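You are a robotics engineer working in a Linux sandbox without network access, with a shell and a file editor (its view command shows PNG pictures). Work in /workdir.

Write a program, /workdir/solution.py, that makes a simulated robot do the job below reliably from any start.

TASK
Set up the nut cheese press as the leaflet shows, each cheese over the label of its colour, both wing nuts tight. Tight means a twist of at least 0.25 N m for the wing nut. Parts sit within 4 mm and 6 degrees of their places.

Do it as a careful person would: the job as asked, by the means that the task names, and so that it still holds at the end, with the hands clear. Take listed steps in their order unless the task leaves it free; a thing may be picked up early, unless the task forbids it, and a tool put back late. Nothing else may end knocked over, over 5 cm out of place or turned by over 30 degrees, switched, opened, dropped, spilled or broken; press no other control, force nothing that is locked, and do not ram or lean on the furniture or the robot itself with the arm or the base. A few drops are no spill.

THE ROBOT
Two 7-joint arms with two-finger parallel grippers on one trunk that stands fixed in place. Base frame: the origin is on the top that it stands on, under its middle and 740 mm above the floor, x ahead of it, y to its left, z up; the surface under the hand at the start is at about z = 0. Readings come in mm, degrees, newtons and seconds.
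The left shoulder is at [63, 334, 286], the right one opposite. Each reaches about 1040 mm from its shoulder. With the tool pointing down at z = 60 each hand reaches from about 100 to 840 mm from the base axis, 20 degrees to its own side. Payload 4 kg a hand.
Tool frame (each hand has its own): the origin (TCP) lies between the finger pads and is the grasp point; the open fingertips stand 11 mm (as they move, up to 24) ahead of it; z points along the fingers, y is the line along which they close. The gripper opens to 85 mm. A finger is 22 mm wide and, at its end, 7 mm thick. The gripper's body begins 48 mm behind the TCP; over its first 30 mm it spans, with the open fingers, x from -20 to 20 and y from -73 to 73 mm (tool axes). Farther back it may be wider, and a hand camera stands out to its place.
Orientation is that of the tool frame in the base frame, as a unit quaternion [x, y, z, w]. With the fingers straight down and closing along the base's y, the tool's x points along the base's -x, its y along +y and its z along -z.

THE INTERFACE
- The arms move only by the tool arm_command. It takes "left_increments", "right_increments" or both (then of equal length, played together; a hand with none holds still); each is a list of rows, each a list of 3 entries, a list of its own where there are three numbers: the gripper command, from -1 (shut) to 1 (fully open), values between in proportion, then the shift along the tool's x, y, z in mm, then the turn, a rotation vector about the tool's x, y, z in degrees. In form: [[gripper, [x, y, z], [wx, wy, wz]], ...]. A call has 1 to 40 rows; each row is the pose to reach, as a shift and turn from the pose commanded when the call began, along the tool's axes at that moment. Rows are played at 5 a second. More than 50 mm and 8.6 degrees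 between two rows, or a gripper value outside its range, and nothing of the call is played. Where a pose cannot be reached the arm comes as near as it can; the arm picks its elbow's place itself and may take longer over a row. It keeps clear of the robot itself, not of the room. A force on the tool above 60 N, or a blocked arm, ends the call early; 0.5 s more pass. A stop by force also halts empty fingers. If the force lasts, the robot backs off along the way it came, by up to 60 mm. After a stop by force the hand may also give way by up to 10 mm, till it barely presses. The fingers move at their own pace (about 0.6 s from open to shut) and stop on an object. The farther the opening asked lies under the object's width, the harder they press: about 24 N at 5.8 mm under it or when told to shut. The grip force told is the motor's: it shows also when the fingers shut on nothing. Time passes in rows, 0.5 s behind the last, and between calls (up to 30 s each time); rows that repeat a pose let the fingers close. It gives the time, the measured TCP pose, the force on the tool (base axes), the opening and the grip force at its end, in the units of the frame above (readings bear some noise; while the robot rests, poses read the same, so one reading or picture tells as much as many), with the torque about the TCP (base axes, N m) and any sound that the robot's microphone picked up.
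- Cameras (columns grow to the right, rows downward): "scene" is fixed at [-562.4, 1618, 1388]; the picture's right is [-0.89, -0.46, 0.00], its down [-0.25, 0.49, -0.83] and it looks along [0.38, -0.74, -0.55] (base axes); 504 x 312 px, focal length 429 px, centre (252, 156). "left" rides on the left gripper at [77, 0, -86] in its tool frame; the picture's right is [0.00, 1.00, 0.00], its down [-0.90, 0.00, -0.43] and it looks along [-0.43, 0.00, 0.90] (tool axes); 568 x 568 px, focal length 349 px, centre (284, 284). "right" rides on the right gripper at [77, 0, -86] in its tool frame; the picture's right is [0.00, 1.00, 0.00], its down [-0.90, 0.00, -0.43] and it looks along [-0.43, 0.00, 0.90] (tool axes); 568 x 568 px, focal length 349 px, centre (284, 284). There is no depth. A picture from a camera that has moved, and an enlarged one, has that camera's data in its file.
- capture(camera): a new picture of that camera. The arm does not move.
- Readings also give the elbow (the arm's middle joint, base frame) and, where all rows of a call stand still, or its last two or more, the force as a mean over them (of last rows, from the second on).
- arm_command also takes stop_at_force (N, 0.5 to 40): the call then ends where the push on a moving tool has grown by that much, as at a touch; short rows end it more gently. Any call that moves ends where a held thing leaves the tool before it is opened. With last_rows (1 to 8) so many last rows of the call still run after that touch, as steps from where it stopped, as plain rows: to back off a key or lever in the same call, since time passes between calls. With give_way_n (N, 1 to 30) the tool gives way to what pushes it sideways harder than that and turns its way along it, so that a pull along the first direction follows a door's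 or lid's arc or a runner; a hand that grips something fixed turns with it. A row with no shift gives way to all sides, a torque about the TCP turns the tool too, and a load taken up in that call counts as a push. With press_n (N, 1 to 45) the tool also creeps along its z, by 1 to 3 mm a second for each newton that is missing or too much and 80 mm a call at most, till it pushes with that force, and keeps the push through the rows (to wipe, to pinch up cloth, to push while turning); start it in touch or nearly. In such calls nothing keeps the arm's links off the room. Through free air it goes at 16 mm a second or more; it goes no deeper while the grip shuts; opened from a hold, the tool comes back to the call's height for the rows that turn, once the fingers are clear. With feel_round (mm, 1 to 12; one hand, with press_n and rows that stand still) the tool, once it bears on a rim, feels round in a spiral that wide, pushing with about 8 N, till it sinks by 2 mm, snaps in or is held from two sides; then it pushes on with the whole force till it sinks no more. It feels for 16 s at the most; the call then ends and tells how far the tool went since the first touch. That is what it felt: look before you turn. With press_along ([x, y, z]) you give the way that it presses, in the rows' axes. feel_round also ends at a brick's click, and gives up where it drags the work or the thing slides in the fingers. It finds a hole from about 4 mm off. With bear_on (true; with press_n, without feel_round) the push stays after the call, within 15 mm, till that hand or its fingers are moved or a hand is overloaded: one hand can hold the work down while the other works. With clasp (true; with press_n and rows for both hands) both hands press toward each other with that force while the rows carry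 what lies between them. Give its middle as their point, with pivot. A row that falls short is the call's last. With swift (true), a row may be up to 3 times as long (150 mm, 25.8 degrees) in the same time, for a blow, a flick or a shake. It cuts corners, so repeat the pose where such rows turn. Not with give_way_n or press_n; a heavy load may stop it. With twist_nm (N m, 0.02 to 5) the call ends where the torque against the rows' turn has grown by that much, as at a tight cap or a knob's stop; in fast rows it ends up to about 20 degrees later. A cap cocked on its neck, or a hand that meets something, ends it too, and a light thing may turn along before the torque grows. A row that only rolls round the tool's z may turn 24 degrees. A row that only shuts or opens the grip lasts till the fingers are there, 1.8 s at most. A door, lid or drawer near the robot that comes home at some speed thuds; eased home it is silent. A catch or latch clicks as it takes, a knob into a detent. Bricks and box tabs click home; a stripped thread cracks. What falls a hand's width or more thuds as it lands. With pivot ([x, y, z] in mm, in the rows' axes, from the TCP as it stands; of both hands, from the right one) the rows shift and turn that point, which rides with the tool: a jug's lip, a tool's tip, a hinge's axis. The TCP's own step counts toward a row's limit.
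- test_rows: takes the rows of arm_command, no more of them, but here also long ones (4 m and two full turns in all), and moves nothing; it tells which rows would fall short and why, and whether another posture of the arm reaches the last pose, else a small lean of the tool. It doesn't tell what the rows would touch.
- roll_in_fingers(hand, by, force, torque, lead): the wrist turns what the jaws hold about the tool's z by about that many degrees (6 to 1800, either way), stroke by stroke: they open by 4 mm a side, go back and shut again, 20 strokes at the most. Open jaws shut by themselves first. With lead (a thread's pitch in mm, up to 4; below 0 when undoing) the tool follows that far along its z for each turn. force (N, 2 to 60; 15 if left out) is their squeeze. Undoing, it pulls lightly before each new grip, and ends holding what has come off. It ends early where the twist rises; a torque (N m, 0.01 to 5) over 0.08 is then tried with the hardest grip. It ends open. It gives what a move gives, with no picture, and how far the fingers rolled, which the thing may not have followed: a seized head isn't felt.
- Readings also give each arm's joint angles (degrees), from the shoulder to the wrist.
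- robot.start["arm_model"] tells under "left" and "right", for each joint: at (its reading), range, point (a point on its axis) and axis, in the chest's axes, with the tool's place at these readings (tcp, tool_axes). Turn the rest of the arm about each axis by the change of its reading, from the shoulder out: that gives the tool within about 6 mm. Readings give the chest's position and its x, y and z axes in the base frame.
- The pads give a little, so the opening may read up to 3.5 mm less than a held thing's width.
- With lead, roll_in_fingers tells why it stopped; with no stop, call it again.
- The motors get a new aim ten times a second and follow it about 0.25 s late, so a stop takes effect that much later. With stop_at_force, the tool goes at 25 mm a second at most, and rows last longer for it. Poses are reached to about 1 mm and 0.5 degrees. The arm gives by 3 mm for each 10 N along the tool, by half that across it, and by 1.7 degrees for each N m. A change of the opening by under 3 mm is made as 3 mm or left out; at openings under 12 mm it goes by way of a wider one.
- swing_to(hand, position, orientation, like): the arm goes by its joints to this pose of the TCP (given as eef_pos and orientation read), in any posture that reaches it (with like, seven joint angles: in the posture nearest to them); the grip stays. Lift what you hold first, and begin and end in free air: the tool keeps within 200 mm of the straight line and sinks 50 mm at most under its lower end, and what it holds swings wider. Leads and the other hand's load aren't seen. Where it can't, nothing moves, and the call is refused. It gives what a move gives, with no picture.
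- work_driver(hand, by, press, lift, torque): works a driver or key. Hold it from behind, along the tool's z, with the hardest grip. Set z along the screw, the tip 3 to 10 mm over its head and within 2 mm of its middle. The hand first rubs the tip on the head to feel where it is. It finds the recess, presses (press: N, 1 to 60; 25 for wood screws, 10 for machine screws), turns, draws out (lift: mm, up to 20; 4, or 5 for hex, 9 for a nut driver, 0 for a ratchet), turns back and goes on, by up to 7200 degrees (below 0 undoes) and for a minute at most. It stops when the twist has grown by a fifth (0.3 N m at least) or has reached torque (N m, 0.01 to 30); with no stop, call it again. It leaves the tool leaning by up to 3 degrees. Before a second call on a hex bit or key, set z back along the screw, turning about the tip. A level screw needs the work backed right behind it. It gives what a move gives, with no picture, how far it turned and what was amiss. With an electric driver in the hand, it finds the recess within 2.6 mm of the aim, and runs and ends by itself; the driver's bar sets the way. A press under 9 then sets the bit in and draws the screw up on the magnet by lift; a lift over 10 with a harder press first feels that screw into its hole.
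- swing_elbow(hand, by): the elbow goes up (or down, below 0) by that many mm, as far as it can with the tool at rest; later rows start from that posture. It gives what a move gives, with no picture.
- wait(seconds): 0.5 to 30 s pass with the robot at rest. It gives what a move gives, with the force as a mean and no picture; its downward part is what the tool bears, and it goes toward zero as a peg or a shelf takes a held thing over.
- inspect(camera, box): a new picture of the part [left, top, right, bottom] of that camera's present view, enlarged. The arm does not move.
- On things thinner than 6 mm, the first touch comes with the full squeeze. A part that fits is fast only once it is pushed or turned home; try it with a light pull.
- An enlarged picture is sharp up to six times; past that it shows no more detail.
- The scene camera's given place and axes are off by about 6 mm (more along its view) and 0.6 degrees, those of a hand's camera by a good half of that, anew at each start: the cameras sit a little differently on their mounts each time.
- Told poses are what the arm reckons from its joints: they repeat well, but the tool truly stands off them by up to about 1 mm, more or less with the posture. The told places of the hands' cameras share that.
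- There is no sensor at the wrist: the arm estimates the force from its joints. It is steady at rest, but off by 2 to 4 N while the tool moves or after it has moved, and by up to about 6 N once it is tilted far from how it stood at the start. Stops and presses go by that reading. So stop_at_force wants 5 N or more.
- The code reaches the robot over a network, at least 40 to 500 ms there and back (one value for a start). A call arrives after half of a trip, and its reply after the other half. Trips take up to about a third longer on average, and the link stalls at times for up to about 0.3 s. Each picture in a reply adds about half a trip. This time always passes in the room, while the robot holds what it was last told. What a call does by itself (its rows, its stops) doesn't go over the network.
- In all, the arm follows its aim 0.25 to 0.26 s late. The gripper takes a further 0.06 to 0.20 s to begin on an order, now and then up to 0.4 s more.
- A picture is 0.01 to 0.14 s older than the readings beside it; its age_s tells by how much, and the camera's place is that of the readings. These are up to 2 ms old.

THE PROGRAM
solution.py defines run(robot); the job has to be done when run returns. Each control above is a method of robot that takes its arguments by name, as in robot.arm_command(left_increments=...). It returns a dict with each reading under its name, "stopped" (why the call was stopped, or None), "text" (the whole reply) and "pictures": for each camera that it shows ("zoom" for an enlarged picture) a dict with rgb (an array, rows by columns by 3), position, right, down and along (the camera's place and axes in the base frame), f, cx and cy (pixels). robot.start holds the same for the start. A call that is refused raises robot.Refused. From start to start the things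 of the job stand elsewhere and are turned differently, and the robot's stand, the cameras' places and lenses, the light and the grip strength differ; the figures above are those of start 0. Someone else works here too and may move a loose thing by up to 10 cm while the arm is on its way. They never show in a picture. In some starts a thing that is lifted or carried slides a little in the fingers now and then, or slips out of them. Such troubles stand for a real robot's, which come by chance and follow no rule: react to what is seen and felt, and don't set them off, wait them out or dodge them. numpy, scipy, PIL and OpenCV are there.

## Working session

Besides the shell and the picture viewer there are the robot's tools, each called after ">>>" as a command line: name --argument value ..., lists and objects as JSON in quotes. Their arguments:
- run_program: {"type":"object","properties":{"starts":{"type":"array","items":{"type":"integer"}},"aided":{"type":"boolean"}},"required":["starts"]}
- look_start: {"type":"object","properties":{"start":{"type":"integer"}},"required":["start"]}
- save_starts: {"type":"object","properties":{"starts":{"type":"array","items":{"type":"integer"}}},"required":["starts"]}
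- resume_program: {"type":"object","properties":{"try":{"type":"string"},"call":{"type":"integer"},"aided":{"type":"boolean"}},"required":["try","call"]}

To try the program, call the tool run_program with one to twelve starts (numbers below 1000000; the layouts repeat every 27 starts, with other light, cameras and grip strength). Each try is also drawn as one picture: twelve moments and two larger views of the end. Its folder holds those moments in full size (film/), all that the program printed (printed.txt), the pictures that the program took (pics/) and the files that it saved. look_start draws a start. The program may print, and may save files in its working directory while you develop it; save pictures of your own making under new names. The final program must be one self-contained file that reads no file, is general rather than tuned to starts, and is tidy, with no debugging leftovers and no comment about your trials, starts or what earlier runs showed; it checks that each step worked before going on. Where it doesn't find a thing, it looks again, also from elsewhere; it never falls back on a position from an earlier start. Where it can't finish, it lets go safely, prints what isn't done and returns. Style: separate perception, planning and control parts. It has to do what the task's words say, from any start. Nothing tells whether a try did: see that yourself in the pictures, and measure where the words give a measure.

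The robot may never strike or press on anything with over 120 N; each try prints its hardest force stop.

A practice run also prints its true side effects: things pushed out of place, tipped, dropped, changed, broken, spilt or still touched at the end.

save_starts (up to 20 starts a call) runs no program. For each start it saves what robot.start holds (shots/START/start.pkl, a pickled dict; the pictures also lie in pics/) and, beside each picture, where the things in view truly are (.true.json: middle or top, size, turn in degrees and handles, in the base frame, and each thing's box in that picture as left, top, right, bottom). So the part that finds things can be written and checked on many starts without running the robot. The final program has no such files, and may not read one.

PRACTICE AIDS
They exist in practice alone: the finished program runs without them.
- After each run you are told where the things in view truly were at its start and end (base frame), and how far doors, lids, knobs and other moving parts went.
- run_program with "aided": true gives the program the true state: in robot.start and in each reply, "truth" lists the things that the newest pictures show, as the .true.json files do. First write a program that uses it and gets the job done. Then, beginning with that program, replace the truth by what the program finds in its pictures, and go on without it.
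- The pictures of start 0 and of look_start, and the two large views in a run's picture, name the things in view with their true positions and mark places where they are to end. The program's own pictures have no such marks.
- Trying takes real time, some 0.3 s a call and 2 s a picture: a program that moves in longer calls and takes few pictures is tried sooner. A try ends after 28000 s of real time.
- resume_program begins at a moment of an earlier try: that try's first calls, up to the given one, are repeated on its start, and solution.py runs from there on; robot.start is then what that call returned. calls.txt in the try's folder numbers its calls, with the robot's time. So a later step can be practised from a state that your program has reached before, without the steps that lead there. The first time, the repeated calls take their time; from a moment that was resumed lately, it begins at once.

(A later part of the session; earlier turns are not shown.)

```bash
cd /workdir; cat dev/src/5_planning.py dev/src/6_control.py
```

```text
# ====================================================================================== planning

SHOULDERS = {'left': np.array([60.0, 330.0, 286.0]), 'right': np.array([60.0, -330.0, 286.0])}
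UPPER_ARM, FOREARM, WRIST = 420.0, 314.0, 309.5
DOWNWARD = rigid(turn=(0, 180, 0))
CLEARANCE = 17.0
MARGINS = (1.5, 4.5, 7.5, 13.5)

# How a part is held: its width there; the openings to come down with, to let go with and to ask for when squeezing;
# and, best first, the heights of the fingertips on it and the tool's offsets along it, pitches, rolls and depths.
# `aside` moves the hold off the part's axis and `spin` turns it round that; `ease` is the lean from which the part
# still falls upright.
Grip = collections.namedtuple(
    'Grip', 'width approach release squeeze tips offsets pitches rolls depths aside spin ease',
    defaults=[(0,), (0,), (0,), (0,), 0, 0, 0])
PITCHES = (0, 6, -6, 12, -12, 18)
GRIPS = {
    PAN: Grip(76, 85, 85, 69, (5.5, 10), (0, 12, -12), PITCHES[:3]),
    PLATE: Grip(44.6, 56, 50, 40, (8.6,)),
    MOULD: Grip(53, 66, 60, 48, (20, 28), pitches=PITCHES),
    CHEESE: Grip(43.5, 58, 50, 40.3, (7.5, 12), pitches=PITCHES),
    PLUNGER: Grip(22, 36, 32, 17.5, (15.5, 20.5), pitches=PITCHES),
    BAR: Grip(32, 50, 44, 0, (2.5, 7), (-34, -24, 0)),      # off its middle, so that the camera sees a hole
    SPRING: Grip(16.4, 30, 26, 12.5, (6, 14), pitches=PITCHES[:5]),
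    NUT: Grip(17.6, 34, 52, 0, (2.2,)),
}
# A part with little room round it is taken in any way that does for moving it to a free place.
STEEP, ASKEW = (0, 12, -12, 24, -24, 36, -36), (0, 12, -12)
CRAMPED_GRIPS = {
    PAN: [Grip(76, 85, 85, 69, (5.5, 10, 13), (0, 20, -20, 40, -40), ASKEW),
          Grip(4, 14, 14, 0, (9.5,), (0, 20, -20, 40, -40), ASKEW, (-5,), aside=36)],       # by a wall
    PLATE: [Grip(44.6, 52, 50, 40, (8.6,), (0, 8, -8), ASKEW),
            Grip(54, 62, 62, 49, (2, 4), (0, 8, -8), ASKEW, ASKEW)],       # by its rim
    MOULD: [Grip(53, 62, 62, 48, (20, 30, 40), (0, 8, -8), STEEP, ASKEW)],
    CHEESE: [Grip(43.5, 52, 52, 40.3, (7.5, 12, 17), (0, 8, -8), STEEP, ASKEW)],
    PLUNGER: [Grip(22, 30, 30, 17.5, (15.5, 24, 32), (0, 7, -7), STEEP, ASKEW)],
    BAR: [Grip(32, 41, 41, 0, (2.5, 7, 10), (0, 30, -30, 55, -55), STEEP[:5], ASKEW)],
    SPRING: [Grip(16.4, 25, 25, 12.5, (6, 14, 22), (0, 7, -7), STEEP, ASKEW)],
    NUT: [Grip(17.6, 26, 26, 0, (2.2, 6), (0, 6, -6), STEEP[:5], ASKEW),
          Grip(5, 18, 18, 0, (13,), (12, -12), STEEP[:5])],      # by a wing
}
# One that has tipped over is taken across its widest place and at a slant, so that the wrist can stand it up.
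SLANTS = tuple(sign * pitch for pitch in range(45, 136, 9) for sign in (1, -1))
TIPPED_GRIPS = {
    PLATE: Grip(54, 66, 66, 49, (-6,), pitches=SLANTS, depths=(6, 2), ease=60),
    MOULD: Grip(53, 68, 66, 48, (14,), pitches=SLANTS, depths=(6,), ease=33),
    CHEESE: Grip(43.5, 58, 56, 40.3, (3,), pitches=SLANTS, depths=(6,), ease=42),
    PLUNGER: Grip(45, 60, 58, 40, (-4,), pitches=SLANTS, depths=(5,), ease=42),
    SPRING: Grip(16.4, 32, 26, 12.5, (5,), pitches=SLANTS, depths=(5, 2, -1), ease=15),
    NUT: Grip(41.5, 54, 54, 36, (7,), pitches=SLANTS, depths=(8, 6, 4, 1), spin=90, ease=30),
}
# One that lies alongside something is taken by its ends.
END_GRIPS = {
    MOULD: Grip(47.5, 60, 58, 43, (24,), (0, 8, -8), rolls=(90,), depths=(5, 1)),
    CHEESE: Grip(24, 38, 36, 21, (12,), (0, 8, -8), rolls=(90,), depths=(5, 1)),
    PLUNGER: Grip(39.6, 52, 50, 35, (20,), (0, 8, -8), rolls=(90,), depths=(5, 1)),
    SPRING: Grip(29, 41, 39, 26, (14.7,), (0, 5, -5, 9, -9), rolls=(90,), depths=(5, 1, -3)),
    NUT: Grip(17.2, 32, 32, 13, (8.6,), (0, 4, -4), rolls=(90,), depths=(6, 3)),
}


def hand_pose(stance):
    """The tool's pose for a stance: x, y, z, yaw, and the lean as a turn about x and y."""
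    return rigid(stance[:3], (*stance[4:], 0)) @ rigid(turn=stance[3] * UP) @ DOWNWARD


def wrist_from_shoulder(pose, side):
    return pose[:3, 3] - WRIST * pose[:3, 2] - SHOULDERS[side]


def stance_of(pose, side):
    """The stance for a pose, its yaw counted within the one turn that the last joint can make."""
    lean = unit(np.cross(pose[:3, 2], UP)) * (180 - lean_of(pose))
    yaw = bearing((rigid(turn=-lean) @ pose @ DOWNWARD)[:3, 0])
    azimuth = bearing(wrist_from_shoulder(pose, side))
    return np.array([*pose[:3, 3], azimuth + (yaw - azimuth) % 360, *lean[:2]])


def wrist_turn(pose, side):
    """The tool's yaw as the last joint sees it, from 0 to 360."""
    return stance_of(pose, side)[3] - bearing(wrist_from_shoulder(pose, side))


def within_reach(pose, side, spare=0):
    """Whether the arm reaches the pose clear of the other, with its elbow up and in front, its wrist bent
    downward (else it may flip over), and the wrist's joints well within range."""
    wrist = wrist_from_shoulder(pose, side)
    distance = np.linalg.norm(wrist)
    if not 260 + spare < distance < 715 - spare or abs(wrist[1]) > 570:
        return False
    elevation = (np.arcsin(wrist[2] / distance)
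                 + np.arccos((UPPER_ARM ** 2 + distance ** 2 - FOREARM ** 2) / (2 * UPPER_ARM * distance)))
    elbow = UPPER_ARM * np.array([*np.cos(elevation) * unit(wrist[:2]), np.sin(elevation)])
    forearm = unit(wrist - elbow)
    bend = np.cross(unit(np.cross(UP, wrist)), forearm) @ pose[:3, 2]
    x, y, z = forearm @ pose[:3, :3]
    return (np.degrees(elevation) < 92 - spare and bend > 0.19 and np.degrees(np.arccos(z)) < 114 - spare
            and max(abs(bearing((x, y))), abs(wrist_turn(pose, side) - 180)) < 165 - 2 * spare)


def swivel_of(elbow, pose, side):
    """The angle by which the elbow stands out of the upright plane through shoulder and wrist."""
    axis = unit(wrist_from_shoulder(pose, side))
    across = unit(np.cross(UP, axis))
    elbow = elbow - SHOULDERS[side]
    return bearing((elbow @ np.cross(axis, across), elbow @ across))


@functools.lru_cache(maxsize=None)
def hand_points(opening):
    """The points of the hand's skin that can meet something from above."""
    points = hand_shape(opening).skin
    points = points[np.argsort(-points[:, 2])]
    _, lowest = np.unique(np.round(points / (3, 3, 12)), axis=0, return_index=True)
    return points[lowest]


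def crowding(terrain, points):
    """A cost for coming straight down to the points: it grows as they near things, and is endless at a touch."""
    if terrain.rise(points, MARGINS[0]) > 0.5:
        return np.inf
    return sum(weight * np.clip(terrain.rise(points, margin), 0, 25)
               for margin, weight in zip(MARGINS[1:], (1.5, 0.6, 0.2)))


def holds(grip):
    """The ways to hold a part, as poses of the tool in the part's frame, each with its cost."""
    choices = grid(grip.tips, grip.offsets, grip.pitches, grip.rolls, grip.depths)
    costs = np.abs(np.abs(choices) - np.abs(choices[0])) @ (0.5, 0.5, 0.15, 1, 2)
    for (tips, offset, pitch, roll, depth), cost in zip(choices, costs):
        place = rigid((offset, grip.aside, tips + 11 * np.sin(np.radians(abs(pitch)))), (roll, pitch, 0))
        yield rigid(turn=grip.spin * UP) @ place @ DOWNWARD @ rigid((depth - fingertip(grip.width)) * UP), cost


def options(terrain, side, pose, hold, openings, spin):
    """The tool poses that give this hold on a part at this pose, at each step of `spin` round its axis,
    as (cost, yaw, tool pose)."""
    points = np.vstack([hand_points(round(opening)) for opening in openings])
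    tools = [pose @ rigid(turn=turn * UP) @ hold for turn in np.arange(0, 360, spin)]
    found = [(crowding(terrain, apply(tool, points)) + 0.1 * (180 - lean_of(tool)), stance_of(tool, side)[3], tool)
             for tool in tools
             if lean_of(tool) > 115 and within_reach(tool, side, 6) and within_reach(shifted(tool, 70 * UP), side, 6)]
    return [option for option in found if option[0] < np.inf]


def release_options(terrain, side, shape, grip, destination, hold):
    """As `options`, for letting go; it counts against a pose if the hand can come to it only from high above."""
    def climb(tool):
        points = apply(tool, hand_points(round(grip.width))) + 20 * UP
        return min(max(0, *(terrain.rise(points + (way * x, 0, 0), 4.5) for x in (20, 40, 60))) for way in (1, -1))

    if shape is NUT and destination[2, 3] > BAR_SEAT:
        terrain = ROOM
    if grip.ease:
        lean = rigid(turn=unit(np.cross(UP, hold[:3, 2])) * np.clip(160 - lean_of(hold), 0, grip.ease))
        hold = shifted(lean, -apply(lean, shape.skin)[:, 2].min() * UP) @ hold
    spin = 15 if grip.ease else shape.symmetry or 15
    return [(cost + 0.15 * climb(tool), yaw, tool)
            for cost, yaw, tool in options(terrain, side, destination, hold, (grip.width, grip.release), spin)]


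def plan_grasp(terrain, side, part, grip, destinations, yaw):
    """The tool pose at which to take the part so that it can be let go at one of the destinations, or None."""
    best, spin = (np.inf, None), 15 if tipped(part) else part.shape.symmetry or 15
    for hold, effort in sorted(holds(grip), key=lambda option: option[1]):
        if effort >= best[0]:
            break
        grasps = options(terrain, side, part.pose, hold, (grip.width, grip.approach), spin)
        releases = (release_options(terrain, side, part.shape, grip, destination, hold) for destination in destinations)
        for release_cost, release_yaw, _ in grasps and next(filter(None, releases), []):
            for cost, grasp_yaw, tool in grasps:
                total = effort + cost + release_cost + 0.02 * (abs(grasp_yaw - yaw) + abs(release_yaw - grasp_yaw))
                if total < best[0]:
                    best = total, tool
    log('grasp', part.name, best[0], best[1] is not None and stance_of(best[1], side))  #DEV
    return best[1]


def plan_release(terrain, side, shape, grip, destination, hold, yaw):
    """The tool pose at which to let go of a part that is held in this way; None if there is none."""
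    return min(release_options(terrain, side, shape, grip, destination, hold),
               key=lambda option: option[0] + 0.02 * abs(option[1] - yaw), default=[None])[-1]


def free_spots(terrain, part, apart=35):
    """Some upright poses for the part on level places with room round them, the roomy and near ones first."""
    detour = {50: 0, 30: 100, 13.5: 1000}       # by room round the part: how much farther it is worth going for more
    choices = sorted(itertools.product(detour, grid(np.arange(198, 500, 12), np.arange(-500, 420, 12))),
                     key=lambda choice: detour[choice[0]] + np.linalg.norm(choice[1] - part.middle[:2]))
    outline, spots = apply(rigid(turn=90 * UP), part.shape.skin) * (1, 1, 0), []
    for margin, place in choices:
        points = outline + (*place, 0)
        floor = terrain.heights[terrain.cells(points)].min()
        if (len(spots) < 10 and floor <= TRAY_FLOOR and terrain.rise(points, margin) < floor + 0.5
                and all(np.linalg.norm(place - spot[:2, 3]) > apart for spot in spots)):
            spots.append(rigid((*place, floor), 90 * UP))
    return spots


def makeshifts(scene, side, part):
    """Yield ways to move a part to a free place, the best first: its pose, a grip, and the poses to leave it in.

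    One that has tipped over is stood up, on either end if they are alike.  Where the wrist cannot do that,
    it is first laid down in a direction in which it can.
    """
    shape, pose, terrain = part.shape, part.pose, scene.terrain(part)
    spots = free_spots(scene.terrain(), part, 70 if tipped(part) else 35)
    if not tipped(part):
        for grip in (GRIPS[shape], *CRAMPED_GRIPS[shape]):
            yield pose, grip, spots
    elif shape in TIPPED_GRIPS:
        grip = TIPPED_GRIPS[shape]
        if shape in (MOULD, CHEESE, SPRING):
            yield pose @ rigid(2 * shape.middle, (180, 0, 0)), grip, spots
        yield pose, grip, spots
        lies = [spot @ rigid(turn=yaw * UP) @ shape.rests[1] for spot in spots for yaw in range(0, 360, 30)]
        handy = (lie for lie in lies if plan_grasp(terrain, side, Thing('', shape, lie), grip, spots, 180) is not None)
        handy = list(itertools.islice(handy, 15))
        yield pose, grip._replace(ease=0), handy
        if shape in END_GRIPS:
            yield pose, END_GRIPS[shape], handy + lies


def between(corners, shift, turn, ease=0):
    """Stances along the corners, at most `shift` and `turn` apart; with `ease` closer at the bends and ends."""
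    corners = np.array(corners)
    steps = np.diff(corners, axis=0)
    turn /= 1 + np.abs(corners[:, 4:]).max() / 200
    lengths = np.maximum(np.linalg.norm(steps[:, :3], axis=1) / shift, np.linalg.norm(steps[:, 3:], axis=1) / turn)
    bends = np.linalg.norm(np.diff(np.pad(unit(steps[:, :3]), ((1, 1), (0, 0))), axis=0), axis=1)
    marks = np.concatenate([[0], np.cumsum(lengths + ease * (bends[:-1] + bends[1:]) / 2)])
    places = np.linspace(0, marks[-1], max(1, int(np.ceil(marks[-1]))) + 1)[1:]
    return np.column_stack([np.interp(places, marks, values) for values in corners.T])


def clear_heights(terrain, stances, points, lowest, narrows):
    """Heights at which the points pass over the terrain at each of the stances, with one hump at the most.

    The margin at the sides shrinks toward both ends, over as many stances as `narrows` says.
    """
    index = np.arange(len(stances))
    margins = np.array(MARGINS)[np.digitize(np.minimum(index, index[::-1]), (1, 2, narrows))]
    heights = [stance[2] + CLEARANCE + terrain.rise(apply(hand_pose(stance), points), margin)
               for stance, margin in zip(stances, margins)]
    heights = np.maximum(heights, lowest)
    heights[[0, -1]] = np.maximum(heights, stances[:, 2])[[0, -1]]
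    heights = (heights - 25 * np.maximum(np.abs(index - index[:, None]) - 1, 0)).max(1)
    return np.minimum(np.maximum.accumulate(heights), np.maximum.accumulate(heights[::-1])[::-1])


def detours(first, last):
    """Corners of ways from one stance to another: the straight one, and those by a lane nearer or farther out,
    on which the hand has done its turning when it leaves the lane."""
    yield np.array([first, last])
    if np.linalg.norm((last - first)[:2]) > 100:
        for x, *parts in grid(np.arange(200, 490, 40), (0, 0.25, 0.5), (0.55, 0.8, 1)):
            plan = np.array([first[:2], *[(x, first[1] + part * (last - first)[1]) for part in parts], last[:2]])
            done = np.concatenate([[0], np.cumsum(np.linalg.norm(np.diff(plan, axis=0), axis=1))])
            yield np.hstack([plan, first[2:] + np.outer(np.minimum(done / done[2], 1), (last - first)[2:])])


def plan_route(terrain, side, start, goal, points, loaded):
    """Tool poses from start to goal, round or over what is in the way.  A load is kept low, in case it should fall.

    `points` are those of the hand and its load, in the tool frame.
    """
    first, last = stance_of(start, side), stance_of(goal, side)
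    lowest = (min if loaded else max)(first[2], last[2])
    least, route, pace = np.inf, [], 45
    ways = list(detours(first, last)) if np.linalg.norm((last - first)[[0, 1, 3, 4, 5]]) > 5 else []
    for narrows, risk, step in ((3, 0, 45), (9, 100, 28))[:1 + loaded]:
        for corners in ways:
            cost = risk + np.linalg.norm(np.diff(corners[:, :2], axis=0), axis=1).sum()
            if cost + 20 > least:
                continue
            stances = np.vstack([first, between(corners * (1, 1, 0, 1, 1, 1), 12, 5)])
            stances[1:, 2], stances[-1, 2] = lowest, last[2]
            stances[:, 2] = clear_heights(terrain, stances, points, lowest, narrows)
            cost += 2 * (stances[:, 2].max() - lowest) + 0.2 * loaded * (stances[:, 2] - lowest).sum()
            if cost + 20 < least:
                cost += 300 * sum(not within_reach(hand_pose(stance), side) for stance in stances[::2])
            if cost + 20 < least:
                least, route, pace = cost, stances, step
    path = [first]
    for stance in (*route, last):
        if np.abs(stance - path[-1]).max() > 0.1 or (stance is last and len(path) == 1):
            path += list(between([path[-1], stance], 15, 8))
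    return [hand_pose(stance) for stance in between(path, pace, 8, ease=0.7)]


def viewpoints(terrain, side, point, height, yaw):
    """Two tool poses from which the camera looks down on the point from different sides."""
    poses = [hand_pose([*point[:2] - 25 * np.array([np.cos(np.radians(turn)), np.sin(np.radians(turn))]),
                        height, turn, 0, lean])
             for lean in (0, 12, -12) for turn in range(0, 360, 30)]
    poses = [shifted(pose, max(0, 20 + terrain.rise(apply(pose, hand_points(85)), 13.5)) * UP) for pose in poses]
    poses = [pose for pose in poses if within_reach(pose, side, 3)]
    chosen = []
    for away in (0, 120)[:len(poses)]:
        chosen.append(min(poses, key=lambda pose: abs(abs(stance_of(pose, side)[3] - yaw) - away)
                          - 2 * lean_of(pose) + pose[2, 3]))
        yaw = stance_of(chosen[-1], side)[3]
    return chosen


# ======================================================================================= control

class Mishap(Exception):
    """A step went wrong and may be tried again."""


class Arm:
    """One arm with its gripper and camera.

    `pose` is the tool's measured pose and `aim` the commanded one.  While a part is in the hand, `load` is
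    that part, `grip` how it was taken and `hold` the tool's pose in its frame.
    """

    def __init__(self, robot, side):
        self.robot, self.side = robot, side
        self.mount, self.opening, self.aim = np.eye(4), 85.0, np.eye(4)
        self.load = self.grip = self.hold = None
        self.read({**robot.start, 'stopped': None})

    def order(self, control, **arguments):
        try:
            return getattr(self.robot, control)(**arguments)
        except self.robot.Refused as refusal:
            raise Mishap(f'the robot refuses: {refusal}') from None

    def read(self, reply, pressed=False):
        """Take in the readings.  A touch or a press leaves the commanded pose at the height reached."""
        def reading(name):
            return np.array(reply[f'{self.side}_{name}'], float)

        self.pose = rigid(reading('eef_pos'), Rotation.from_quat(reading('orientation')).as_rotvec(degrees=True))
        self.width, self.squeeze = float(reading('grip_width')), float(reading('gripper_force'))
        self.joints, self.swivel = reading('joint angles'), swivel_of(reading('elbow'), self.pose, self.side)
        self.force = reading('force')  #DEV
        stopped = reply['stopped'] or ''
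        if stopped or pressed:
            self.aim = shifted(self.aim, (self.pose - self.aim)[2, 3] * UP)
        lag = inverse(self.aim) @ self.pose
        if 'measured' in stopped or np.linalg.norm(lag[:3, 3]) > 4.5 or np.linalg.norm(turn_of(lag)) > 1.5:
            self.aim = self.pose.copy()
        if self.load:
            self.load.pose = self.pose @ inverse(self.hold)

    @property
    def yaw(self):
        return stance_of(self.aim, self.side)[3]

    @property
    def holding(self):
        return self.load is not None and -3.5 < self.width - self.grip.width < 4.5 and self.squeeze > 1

    def play(self, poses, openings=None, **guards):
        """Move through the poses, a row each.  Returns why the move was stopped, or None."""
        openings = np.broadcast_to(self.opening if openings is None else openings, len(poses))
        for first in range(0, len(poses), 40):
            batch = list(zip(poses, openings))[first:first + 40]
            steps = [(inverse(self.aim) @ pose, opening) for pose, opening in batch]
            rows = [[float(opening / 42.5 - 1), step[:3, 3].tolist(), turn_of(step).tolist()]
                    for step, opening in steps]
            reply = self.order('arm_command', **{f'{self.side}_increments': rows}, **guards)
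            self.aim, self.opening = batch[-1]
            log_move(self, reply, len(rows), guards)  #DEV
            self.read(reply, 'press_n' in guards)
            if reply['stopped']:
                return reply['stopped']
        return None

    def line(self, goal, step=45):
        """Poses on the straight way to a goal that is turned but little from the aim."""
        stances = between([stance_of(self.aim, self.side), stance_of(goal, self.side)], step, 8)
        return [hand_pose(stance) for stance in stances]

    def roll(self, by, step, shift=(0, 0, 0), sink=0.0):
        """Poses that shift the tool and then roll it clockwise about its own axis, while it goes on by `sink`."""
        parts = np.linspace(0, 1, int(np.ceil(abs(by) / step)) + 1)
        return [shifted(self.aim, shift) @ rigid(part * sink * UP, part * by * UP) for part in parts]

    def lower(self, depth, sideways=(0, 0), step=4):
        """Go down gently till something is felt or the depth is reached."""
        above = shifted(self.aim, (*sideways, 0))
        drops = np.linspace(0, depth, max(1, int(np.ceil(depth / step))) + 1)[1:]
        return self.play([shifted(above, -drop * UP) for drop in drops], stop_at_force=7)

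    def feel_in(self, force, reach=3):
        """Feel round for the opening that the load has just missed, and push it in."""
        self.play([self.aim] * 2, press_n=force, press_along=(-self.aim[2, :3]).tolist(), feel_round=reach)

    def tug(self):
        """Pull lightly on the load; tell whether it is fast."""
        rest = self.aim
        fast = self.play([shifted(rest, lift * UP) for lift in range(1, 10)], stop_at_force=8) and self.holding
        if fast:
            self.play([rest])
        return bool(fast)

    def close_on(self, part, grip):
        """Shut the fingers on the part; tell whether they hold it."""
        self.play([self.aim], grip.squeeze)
        hold = inverse(part.pose) @ self.pose
        self.load, self.grip = part, grip
        self.hold = hold @ rigid((0, apply(inverse(hold), part.shape.middle)[1] + grip.aside, 0))
        return self.holding

    def let_go(self, lift=55):
        opening, self.load = self.grip.release, None
        self.play([self.aim] + self.line(shifted(self.aim, lift * UP), 20), opening)

    def raise_elbow(self):
        """Keep the elbow from wandering sideways, where the room has a shelf and a camera post."""
        for _ in range(4):
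            if abs(self.swivel) < 18:
                break
            self.read(self.order('swing_elbow', hand=self.side, by=200))
            log('elbow', self.swivel)  #DEV

    def unwind(self):
        """Get back into the plain posture if the last joint is wound the other way round, the elbow is stuck low
        or the shoulder or the wrist has flipped over."""
        flipped = self.joints[1] < -5 or self.joints[5] < 0
        self.raise_elbow()
        last = self.joints[6] * np.sign(SHOULDERS[self.side][1])
        if not flipped and abs(self.swivel) < 60 and abs(last + wrist_turn(self.aim, self.side) - 180) < 180:
            return
        place = np.array([330, 0.6 * SHOULDERS[self.side][1], 330])
        self.play(self.line(shifted(self.aim, (place - self.aim[:3, 3]) * UP)))
        if self.joints[5] > 0:
            self.play(self.roll(-last, 20))
            self.raise_elbow()
        if flipped or abs(self.swivel) > 60:
            self.play(self.line(shifted(self.aim, place - self.aim[:3, 3])))
            self.read(self.order('swing_to', hand=self.side, position=place.tolist(), orientation=[1, 0, 0, 0],
                                 like=[0, 20, 0, 90, 0, 70, 0]))
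            self.aim = self.pose.copy()
        log('unwound', self.joints, self.swivel, stance_of(self.pose, self.side))  #DEV

    def look(self):
        picture = self.order('capture', camera=self.side)['pictures'][self.side]
        return View(picture, self.pose, self.width, self.mount)
```

```bash
cd /workdir; grep -n "===== spring" runs/042_start135/log.txt; grep -v "peak\| find \|[0-9] fallen " runs/042_start135/log.txt | awk '/===== spring/{c++} c>=1' | head -90 | cut -c1-260
```

```text
339:#188 ===== spring
360:#203 ===== spring
#188 ===== spring
#188 grasp spring 59.20 [495.85 -99.88  30.96 225.    -0.     0.  ]
#189    r t=389.6 n=9 [ 496.4 -100.1   90.6  224.9   -0.     0.1] e [ 0.55 -0.22 -0.36] [-0.   0.1 -0.1] w 30.40 0.10 F [ 1.3 -0.4  1.9] Tz -0.09 sw 20 q7 40 
#190 elbow 3.64
#191 follow spring 0.73 [495.52 -98.49   0.  ] [-0.32  1.4   0.  ]  0.00
#192    r t=392.7 n=1 [495.7 -98.3  56.7 224.9   0.1   0. ] e [ 0.23 -0.23 -0.32] [ 0.1  0.  -0. ] w 30.40 0.10 F [ 0.3 -0.5  1.3] Tz -0.09 sw 4 q7 23 
#193    r t=394.7 n=6 [495.5 -98.4  30.7 225.    0.1   0. ] e [ 0.21 -0.15 -0.58] [0.1 0.  0.1] w 30.40 0.10 F [-0.3  1.1  1.6] Tz -0.05 sw 3 q7 24 stop_at_force
#194    r t=395.8 n=1 [495.6 -98.4  31.  225.    0.1   0. ] e [ 0.31 -0.15 -0.28] [0.1 0.  0.1] w 15.80 9.90 F [-0.2  1.1  1.6] Tz -0.04 sw 3 q7 24 
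#195    r t=399.6 n=11 [ 359.7 -150.7  211.6  187.8    0.2   -0.1] e [-0.3  -0.16  0.13] [ 0.1 -0.1  0.3] w 15.80 9.20 F [0.1 0.2 0.4] Tz -0.02 sw 3 q7 -18 
#196 held spring 0.60 [-0.5  -0.1   1.71] [-0.27  0.27  0.  ] 
#196 rod 0.59 [ 2.12 -0.08  0.  ] [ 368.37 -137.64    0.  ]
#197    r t=401.9 n=1 [ 369.9 -137.3  204.7  187.8    0.1    0.2] e [ 0.54  0.28 -0.39] [-0.   0.3  0.3] w 15.80 9.30 F [-0.8 -1.2 -1.9] Tz -0.13 sw 4 q7 -18 
#198    r t=402.8 n=1 [ 368.8 -138.   193.6  187.7    0.1    0.2] e [ 0.1  -0.06  0.  ] [-0.   0.3  0.2] w 15.80 9.30 F [ 0.7 -0.2 -0.2] Tz -0.09 sw 4 q7 -18 
#198 entry [  0.44   0.34 -43.89] -59.64
#199    r t=404.8 n=10 [ 368.8 -137.7  174.6  187.7    0.1    0.1] e [-0.34 -0.1  26.89] [-0.   0.2  0.2] w 15.50 9.10 F [-2.5 -1.3 -1.4] Tz -0.14 sw 4 q7 -17 stop_at_force stopped in row 6 (right hand): the force on the tool changed by as much as was asked; t
#199 seat spring [  0.38   0.03 -26.89] [-2.5 -1.3 -1.4]
#200 held spring 0.62 [-0.52  0.05 -1.69] [-5.61  5.61  0.01] 
#201    r t=407.9 n=6 [ 370.3 -137.3  145.9  187.3    0.1    0.4] e [-1.67 -0.12  0.03] [-0.   0.4 -0.2] w 15.50 9.10 F [-3.5 -0.4  1.6] Tz -0.08 sw 5 q7 -16 stop_at_force
#201 seat spring [ 1.45  0.01 -0.05] [-3.5 -0.4  1.6]
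#202    r t=409.5 n=4 [ 371.7 -137.   201.4  187.5    0.2   -0.2] e [-0.27  0.18  0.53] [ 0.1 -0.2 -0.1] w 26.40 0.00 F [-1.6  1.5  0.8] Tz -0.18 sw 4 q7 -18 
#203 check spring 0.65 [ 0.06 -0.03  0.03] 0.93 
#203 ===== spring
#203 grasp spring 57.79 [ 418.   -269.6    34.96  195.     -0.      0.  ]
#204    r t=413.8 n=8 [ 417.5 -270.5   94.6  194.9    0.1   -0.1] e [-0.5  -0.9  -0.36] [ 0.1 -0.1 -0.1] w 30.40 0.10 F [0.8 0.4 0.9] Tz -0.15 sw 7 q7 20 
#205 follow spring 0.70 [ 418.15 -269.29    4.  ] [0.15 0.31 0.  ]  0.00
#206    r t=415.2 n=1 [ 418.1 -269.1   61.3  194.9    0.1   -0.1] e [-0.55 -0.71 -0.02] [ 0.1 -0.1 -0.1] w 30.40 0.10 F [-0.3  0.8  1.8] Tz -0.12 sw 7 q7 22 
#207    r t=417.1 n=6 [ 418.9 -268.7   34.8  194.9    0.1   -0.1] e [ 0.2  -0.12 -0.18] [ 0.1 -0.1 -0.1] w 30.40 0.10 F [-1.   0.8  1.2] Tz -0.02 sw 6 q7 23 stop_at_force
#208    r t=418.4 n=1 [ 418.9 -268.6   34.9  194.9    0.1   -0.2] e [ 0.2  -0.02 -0.08] [ 0.1 -0.2 -0.1] w 15.50 8.10 F [-1.   0.8  1.3] Tz -0.03 sw 6 q7 23 
#209    r t=424.5 n=18 [391.2  79.7 211.3 188.    0.2  -0.2] e [-0.01 -0.04 -0.05] [0.1 0.  0.1] w 15.50 7.90 F [ 1.3 -2.8 -0.7] Tz -0.09 sw 13 q7 -32 
#210 held spring 0.54 [-1.38 -0.26  5.67] [-3.15 11.81  0.02] 
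#210 rod 0.56 [1.29 0.14 0.  ] [397.9   92.79   0.  ]
#211    r t=427.6 n=5 [387.2  79.2 215.2 187.6   1.8 -12.1] e [-0.37  0.2   0.09] [0.1 0.3 0. ] w 15.50 7.90 F [ 0.5 -0.3 -1.3] Tz -0.12 sw 13 q7 -41 
#212 held spring 0.56 [-0.24  0.09 -0.13] [ 0.19 -0.7  -0.  ] 
#212 rod 0.52 [-0.49 -0.2   0.  ] [397.41  92.59   0.  ]
#213    r t=429.6 n=1 [396.3  91.  208.8 187.5   1.7 -12.1] e [ 0.73 -0.8  -0.1 ] [ 0.   0.3 -0.1] w 15.50 7.70 F [-0.2 -0.5 -0.7] Tz -0.15 sw 14 q7 -40 
#214    r t=430.5 n=1 [394.1  92.9 196.1 187.6   1.7 -12.3] e [-0.35  0.03 -0.98] [ 0.  0. -0.] w 15.50 8.20 F [ 0.1  0.3 -1.8] Tz -0.24 sw 14 q7 -41 
#214 entry [  0.94  -0.84 -42.63] -89.88
#215    r t=432.2 n=9 [395.8  92.6 183.3 187.5   1.7 -12.3] e [ 0.4   0.57 30.85] [ 0.   0.  -0.1] w 15.50 8.20 F [-0.8 -0.8 -1.1] Tz -0.16 sw 15 q7 -40 stop_at_force stopped in row 5 (right hand): the force on the tool changed by as much as was asked; the com
#215 seat spring [ -0.76  -0.54 -31.83] [-0.8 -0.8 -1.1]
#216 held spring 0.44 [ 0.23 -0.73 -1.27] [-0.47 14.48  0.22] 
#217    r t=437.9 n=7 [398.8  90.3 174.5 187.5   2.  -12.5] e [ 0.48 -0.14 24.73] [ 0.3 -0.2 -0.1] w 15.50 7.70 F [ 0.7 -1.7 -2.8] Tz -0.23 sw 14 q7 -39 stop_at_force stopped in row 4 (right hand): the force on the tool changed by as much as was asked; the com
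#217 seat spring [ -0.2    0.57 -24.73] [ 0.7 -1.7 -2.8]
#218    r t=440.1 n=4 [397.9  90.6 230.5 187.7   1.8 -12.4] e [-0.42  0.16  1.  ] [-0.  -0.1  0.1] w 26.40 0.00 F [-0.6  1.9 -1.7] Tz -0.21 sw 14 q7 -40  heard: thud
#219 check spring 0.10 [-0.3   4.6   0.83] 0.44 
#220    r t=442.8 n=5 [426.   91.3 201.4 180.    0.2  -0. ] e [ 0.06 -0.3   0.22] [ 0.2 -0.   0. ] w 84.80 0.10 F [-1.7 -0.4 -1.1] Tz -0.17 sw 15 q7 -37 
#222    r t=447.1 n=16 [388.4 113.1 201.4 299.9   0.1  -0.2] e [-0.04 -0.15  0.22] [ 0.1 -0.2 -0.1] w 84.80 0.00 F [ 1.6  0.8 -0.3] Tz -0.17 sw -4 q7 64 
#223 check spring 0.07 [-0.02  4.03  3.06] 0.71 
#223 sought spring 0.51 [520.29 111.19   5.22] 84.74 
#223 grasp spring inf False
#223 grasp spring inf False
#223 grasp  inf False
#223 grasp  inf False
#223 grasp  inf False
#223 grasp  inf False
#223 grasp  inf False
#223 grasp  31.21 [438.76 207.11  35.69 327.61   3.46 -23.01]
#223 grasp  16.70 [433.07 208.    30.2  180.     0.   -45.  ]
#223 grasp  19.80 [440.45 202.49  32.3  210.    13.5  -23.38]
#223 grasp  inf False
#223 grasp  19.80 [450.   196.98  32.3  270.    27.     0.  ]
#223 grasp  18.23 [456.6  196.57  30.42 120.    31.18  18.  ]
#223 grasp  19.80 [459.55 202.49  32.3  330.    13.5   23.38]
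#223 grasp  inf False
#223 grasp  inf False
#223 grasp  24.75 [489.71  70.43  26.83 240.   -15.59   9.  ]
#223 grasp  39.80 [486.    75.02  28.3  270.   -27.     0.  ]
#223 grasp  30.95 [486.89  75.24  31.69 302.39 -23.01   3.46]
#223 grasp  36.41 [481.16  74.18  31.69 332.39 -21.66  -8.51]
#223 grasp  inf False
#223 grasp  inf False
#223 grasp  37.15 [486.89  52.76  31.69  57.61  23.01   3.46]
#223 grasp  24.80 [486.    52.98  28.3  270.    27.     0.  ]
#223 grasp  23.47 [491.51  54.45  28.3  300.    23.38  13.5 ]
#223 grasp  inf False
#223 grasp  21.60 [385.43 208.    30.83 180.    -0.    18.  ]
#223 grasp  30.11 [389.24 207.11  35.69 212.39   3.46  23.01]
#223 grasp spring inf False
#223 grasp spring inf False
#223 MISHAP the fingers have no room at the spring
#224    r t=479.3 n=6 [508.1 132.4 152.1 299.7   0.1  -0.1] e [ 0.31 -0.44  0.36] [ 0.1 -0.1 -0.3] w 84.80 0.10 F [-0.6  1.7 -0.1] Tz -0.28 sw -6 q7 72 
#226    r t=484.1 n=18 [545.7 110.5 165.8 179.9   0.2   0.2] e [ 0.41 -0.69 -0.23] [ 0.2  0.2 -0.1] w 84.80 0.00 F [-1.9 -0.1 -0.9] Tz -0.12 sw 14 q7 -35 
#227 sought spring 0.54 [518.92 112.28   6.49] 100.04 
#227 grasp spring inf False
#227 grasp spring inf False
#227 grasp  inf False
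#227 grasp  inf False
#227 grasp  inf False
#227 grasp  inf False
#227 grasp  inf False
#227 grasp  31.21 [438.76 207.11  35.69 327.61   3.46 -23.01]
```

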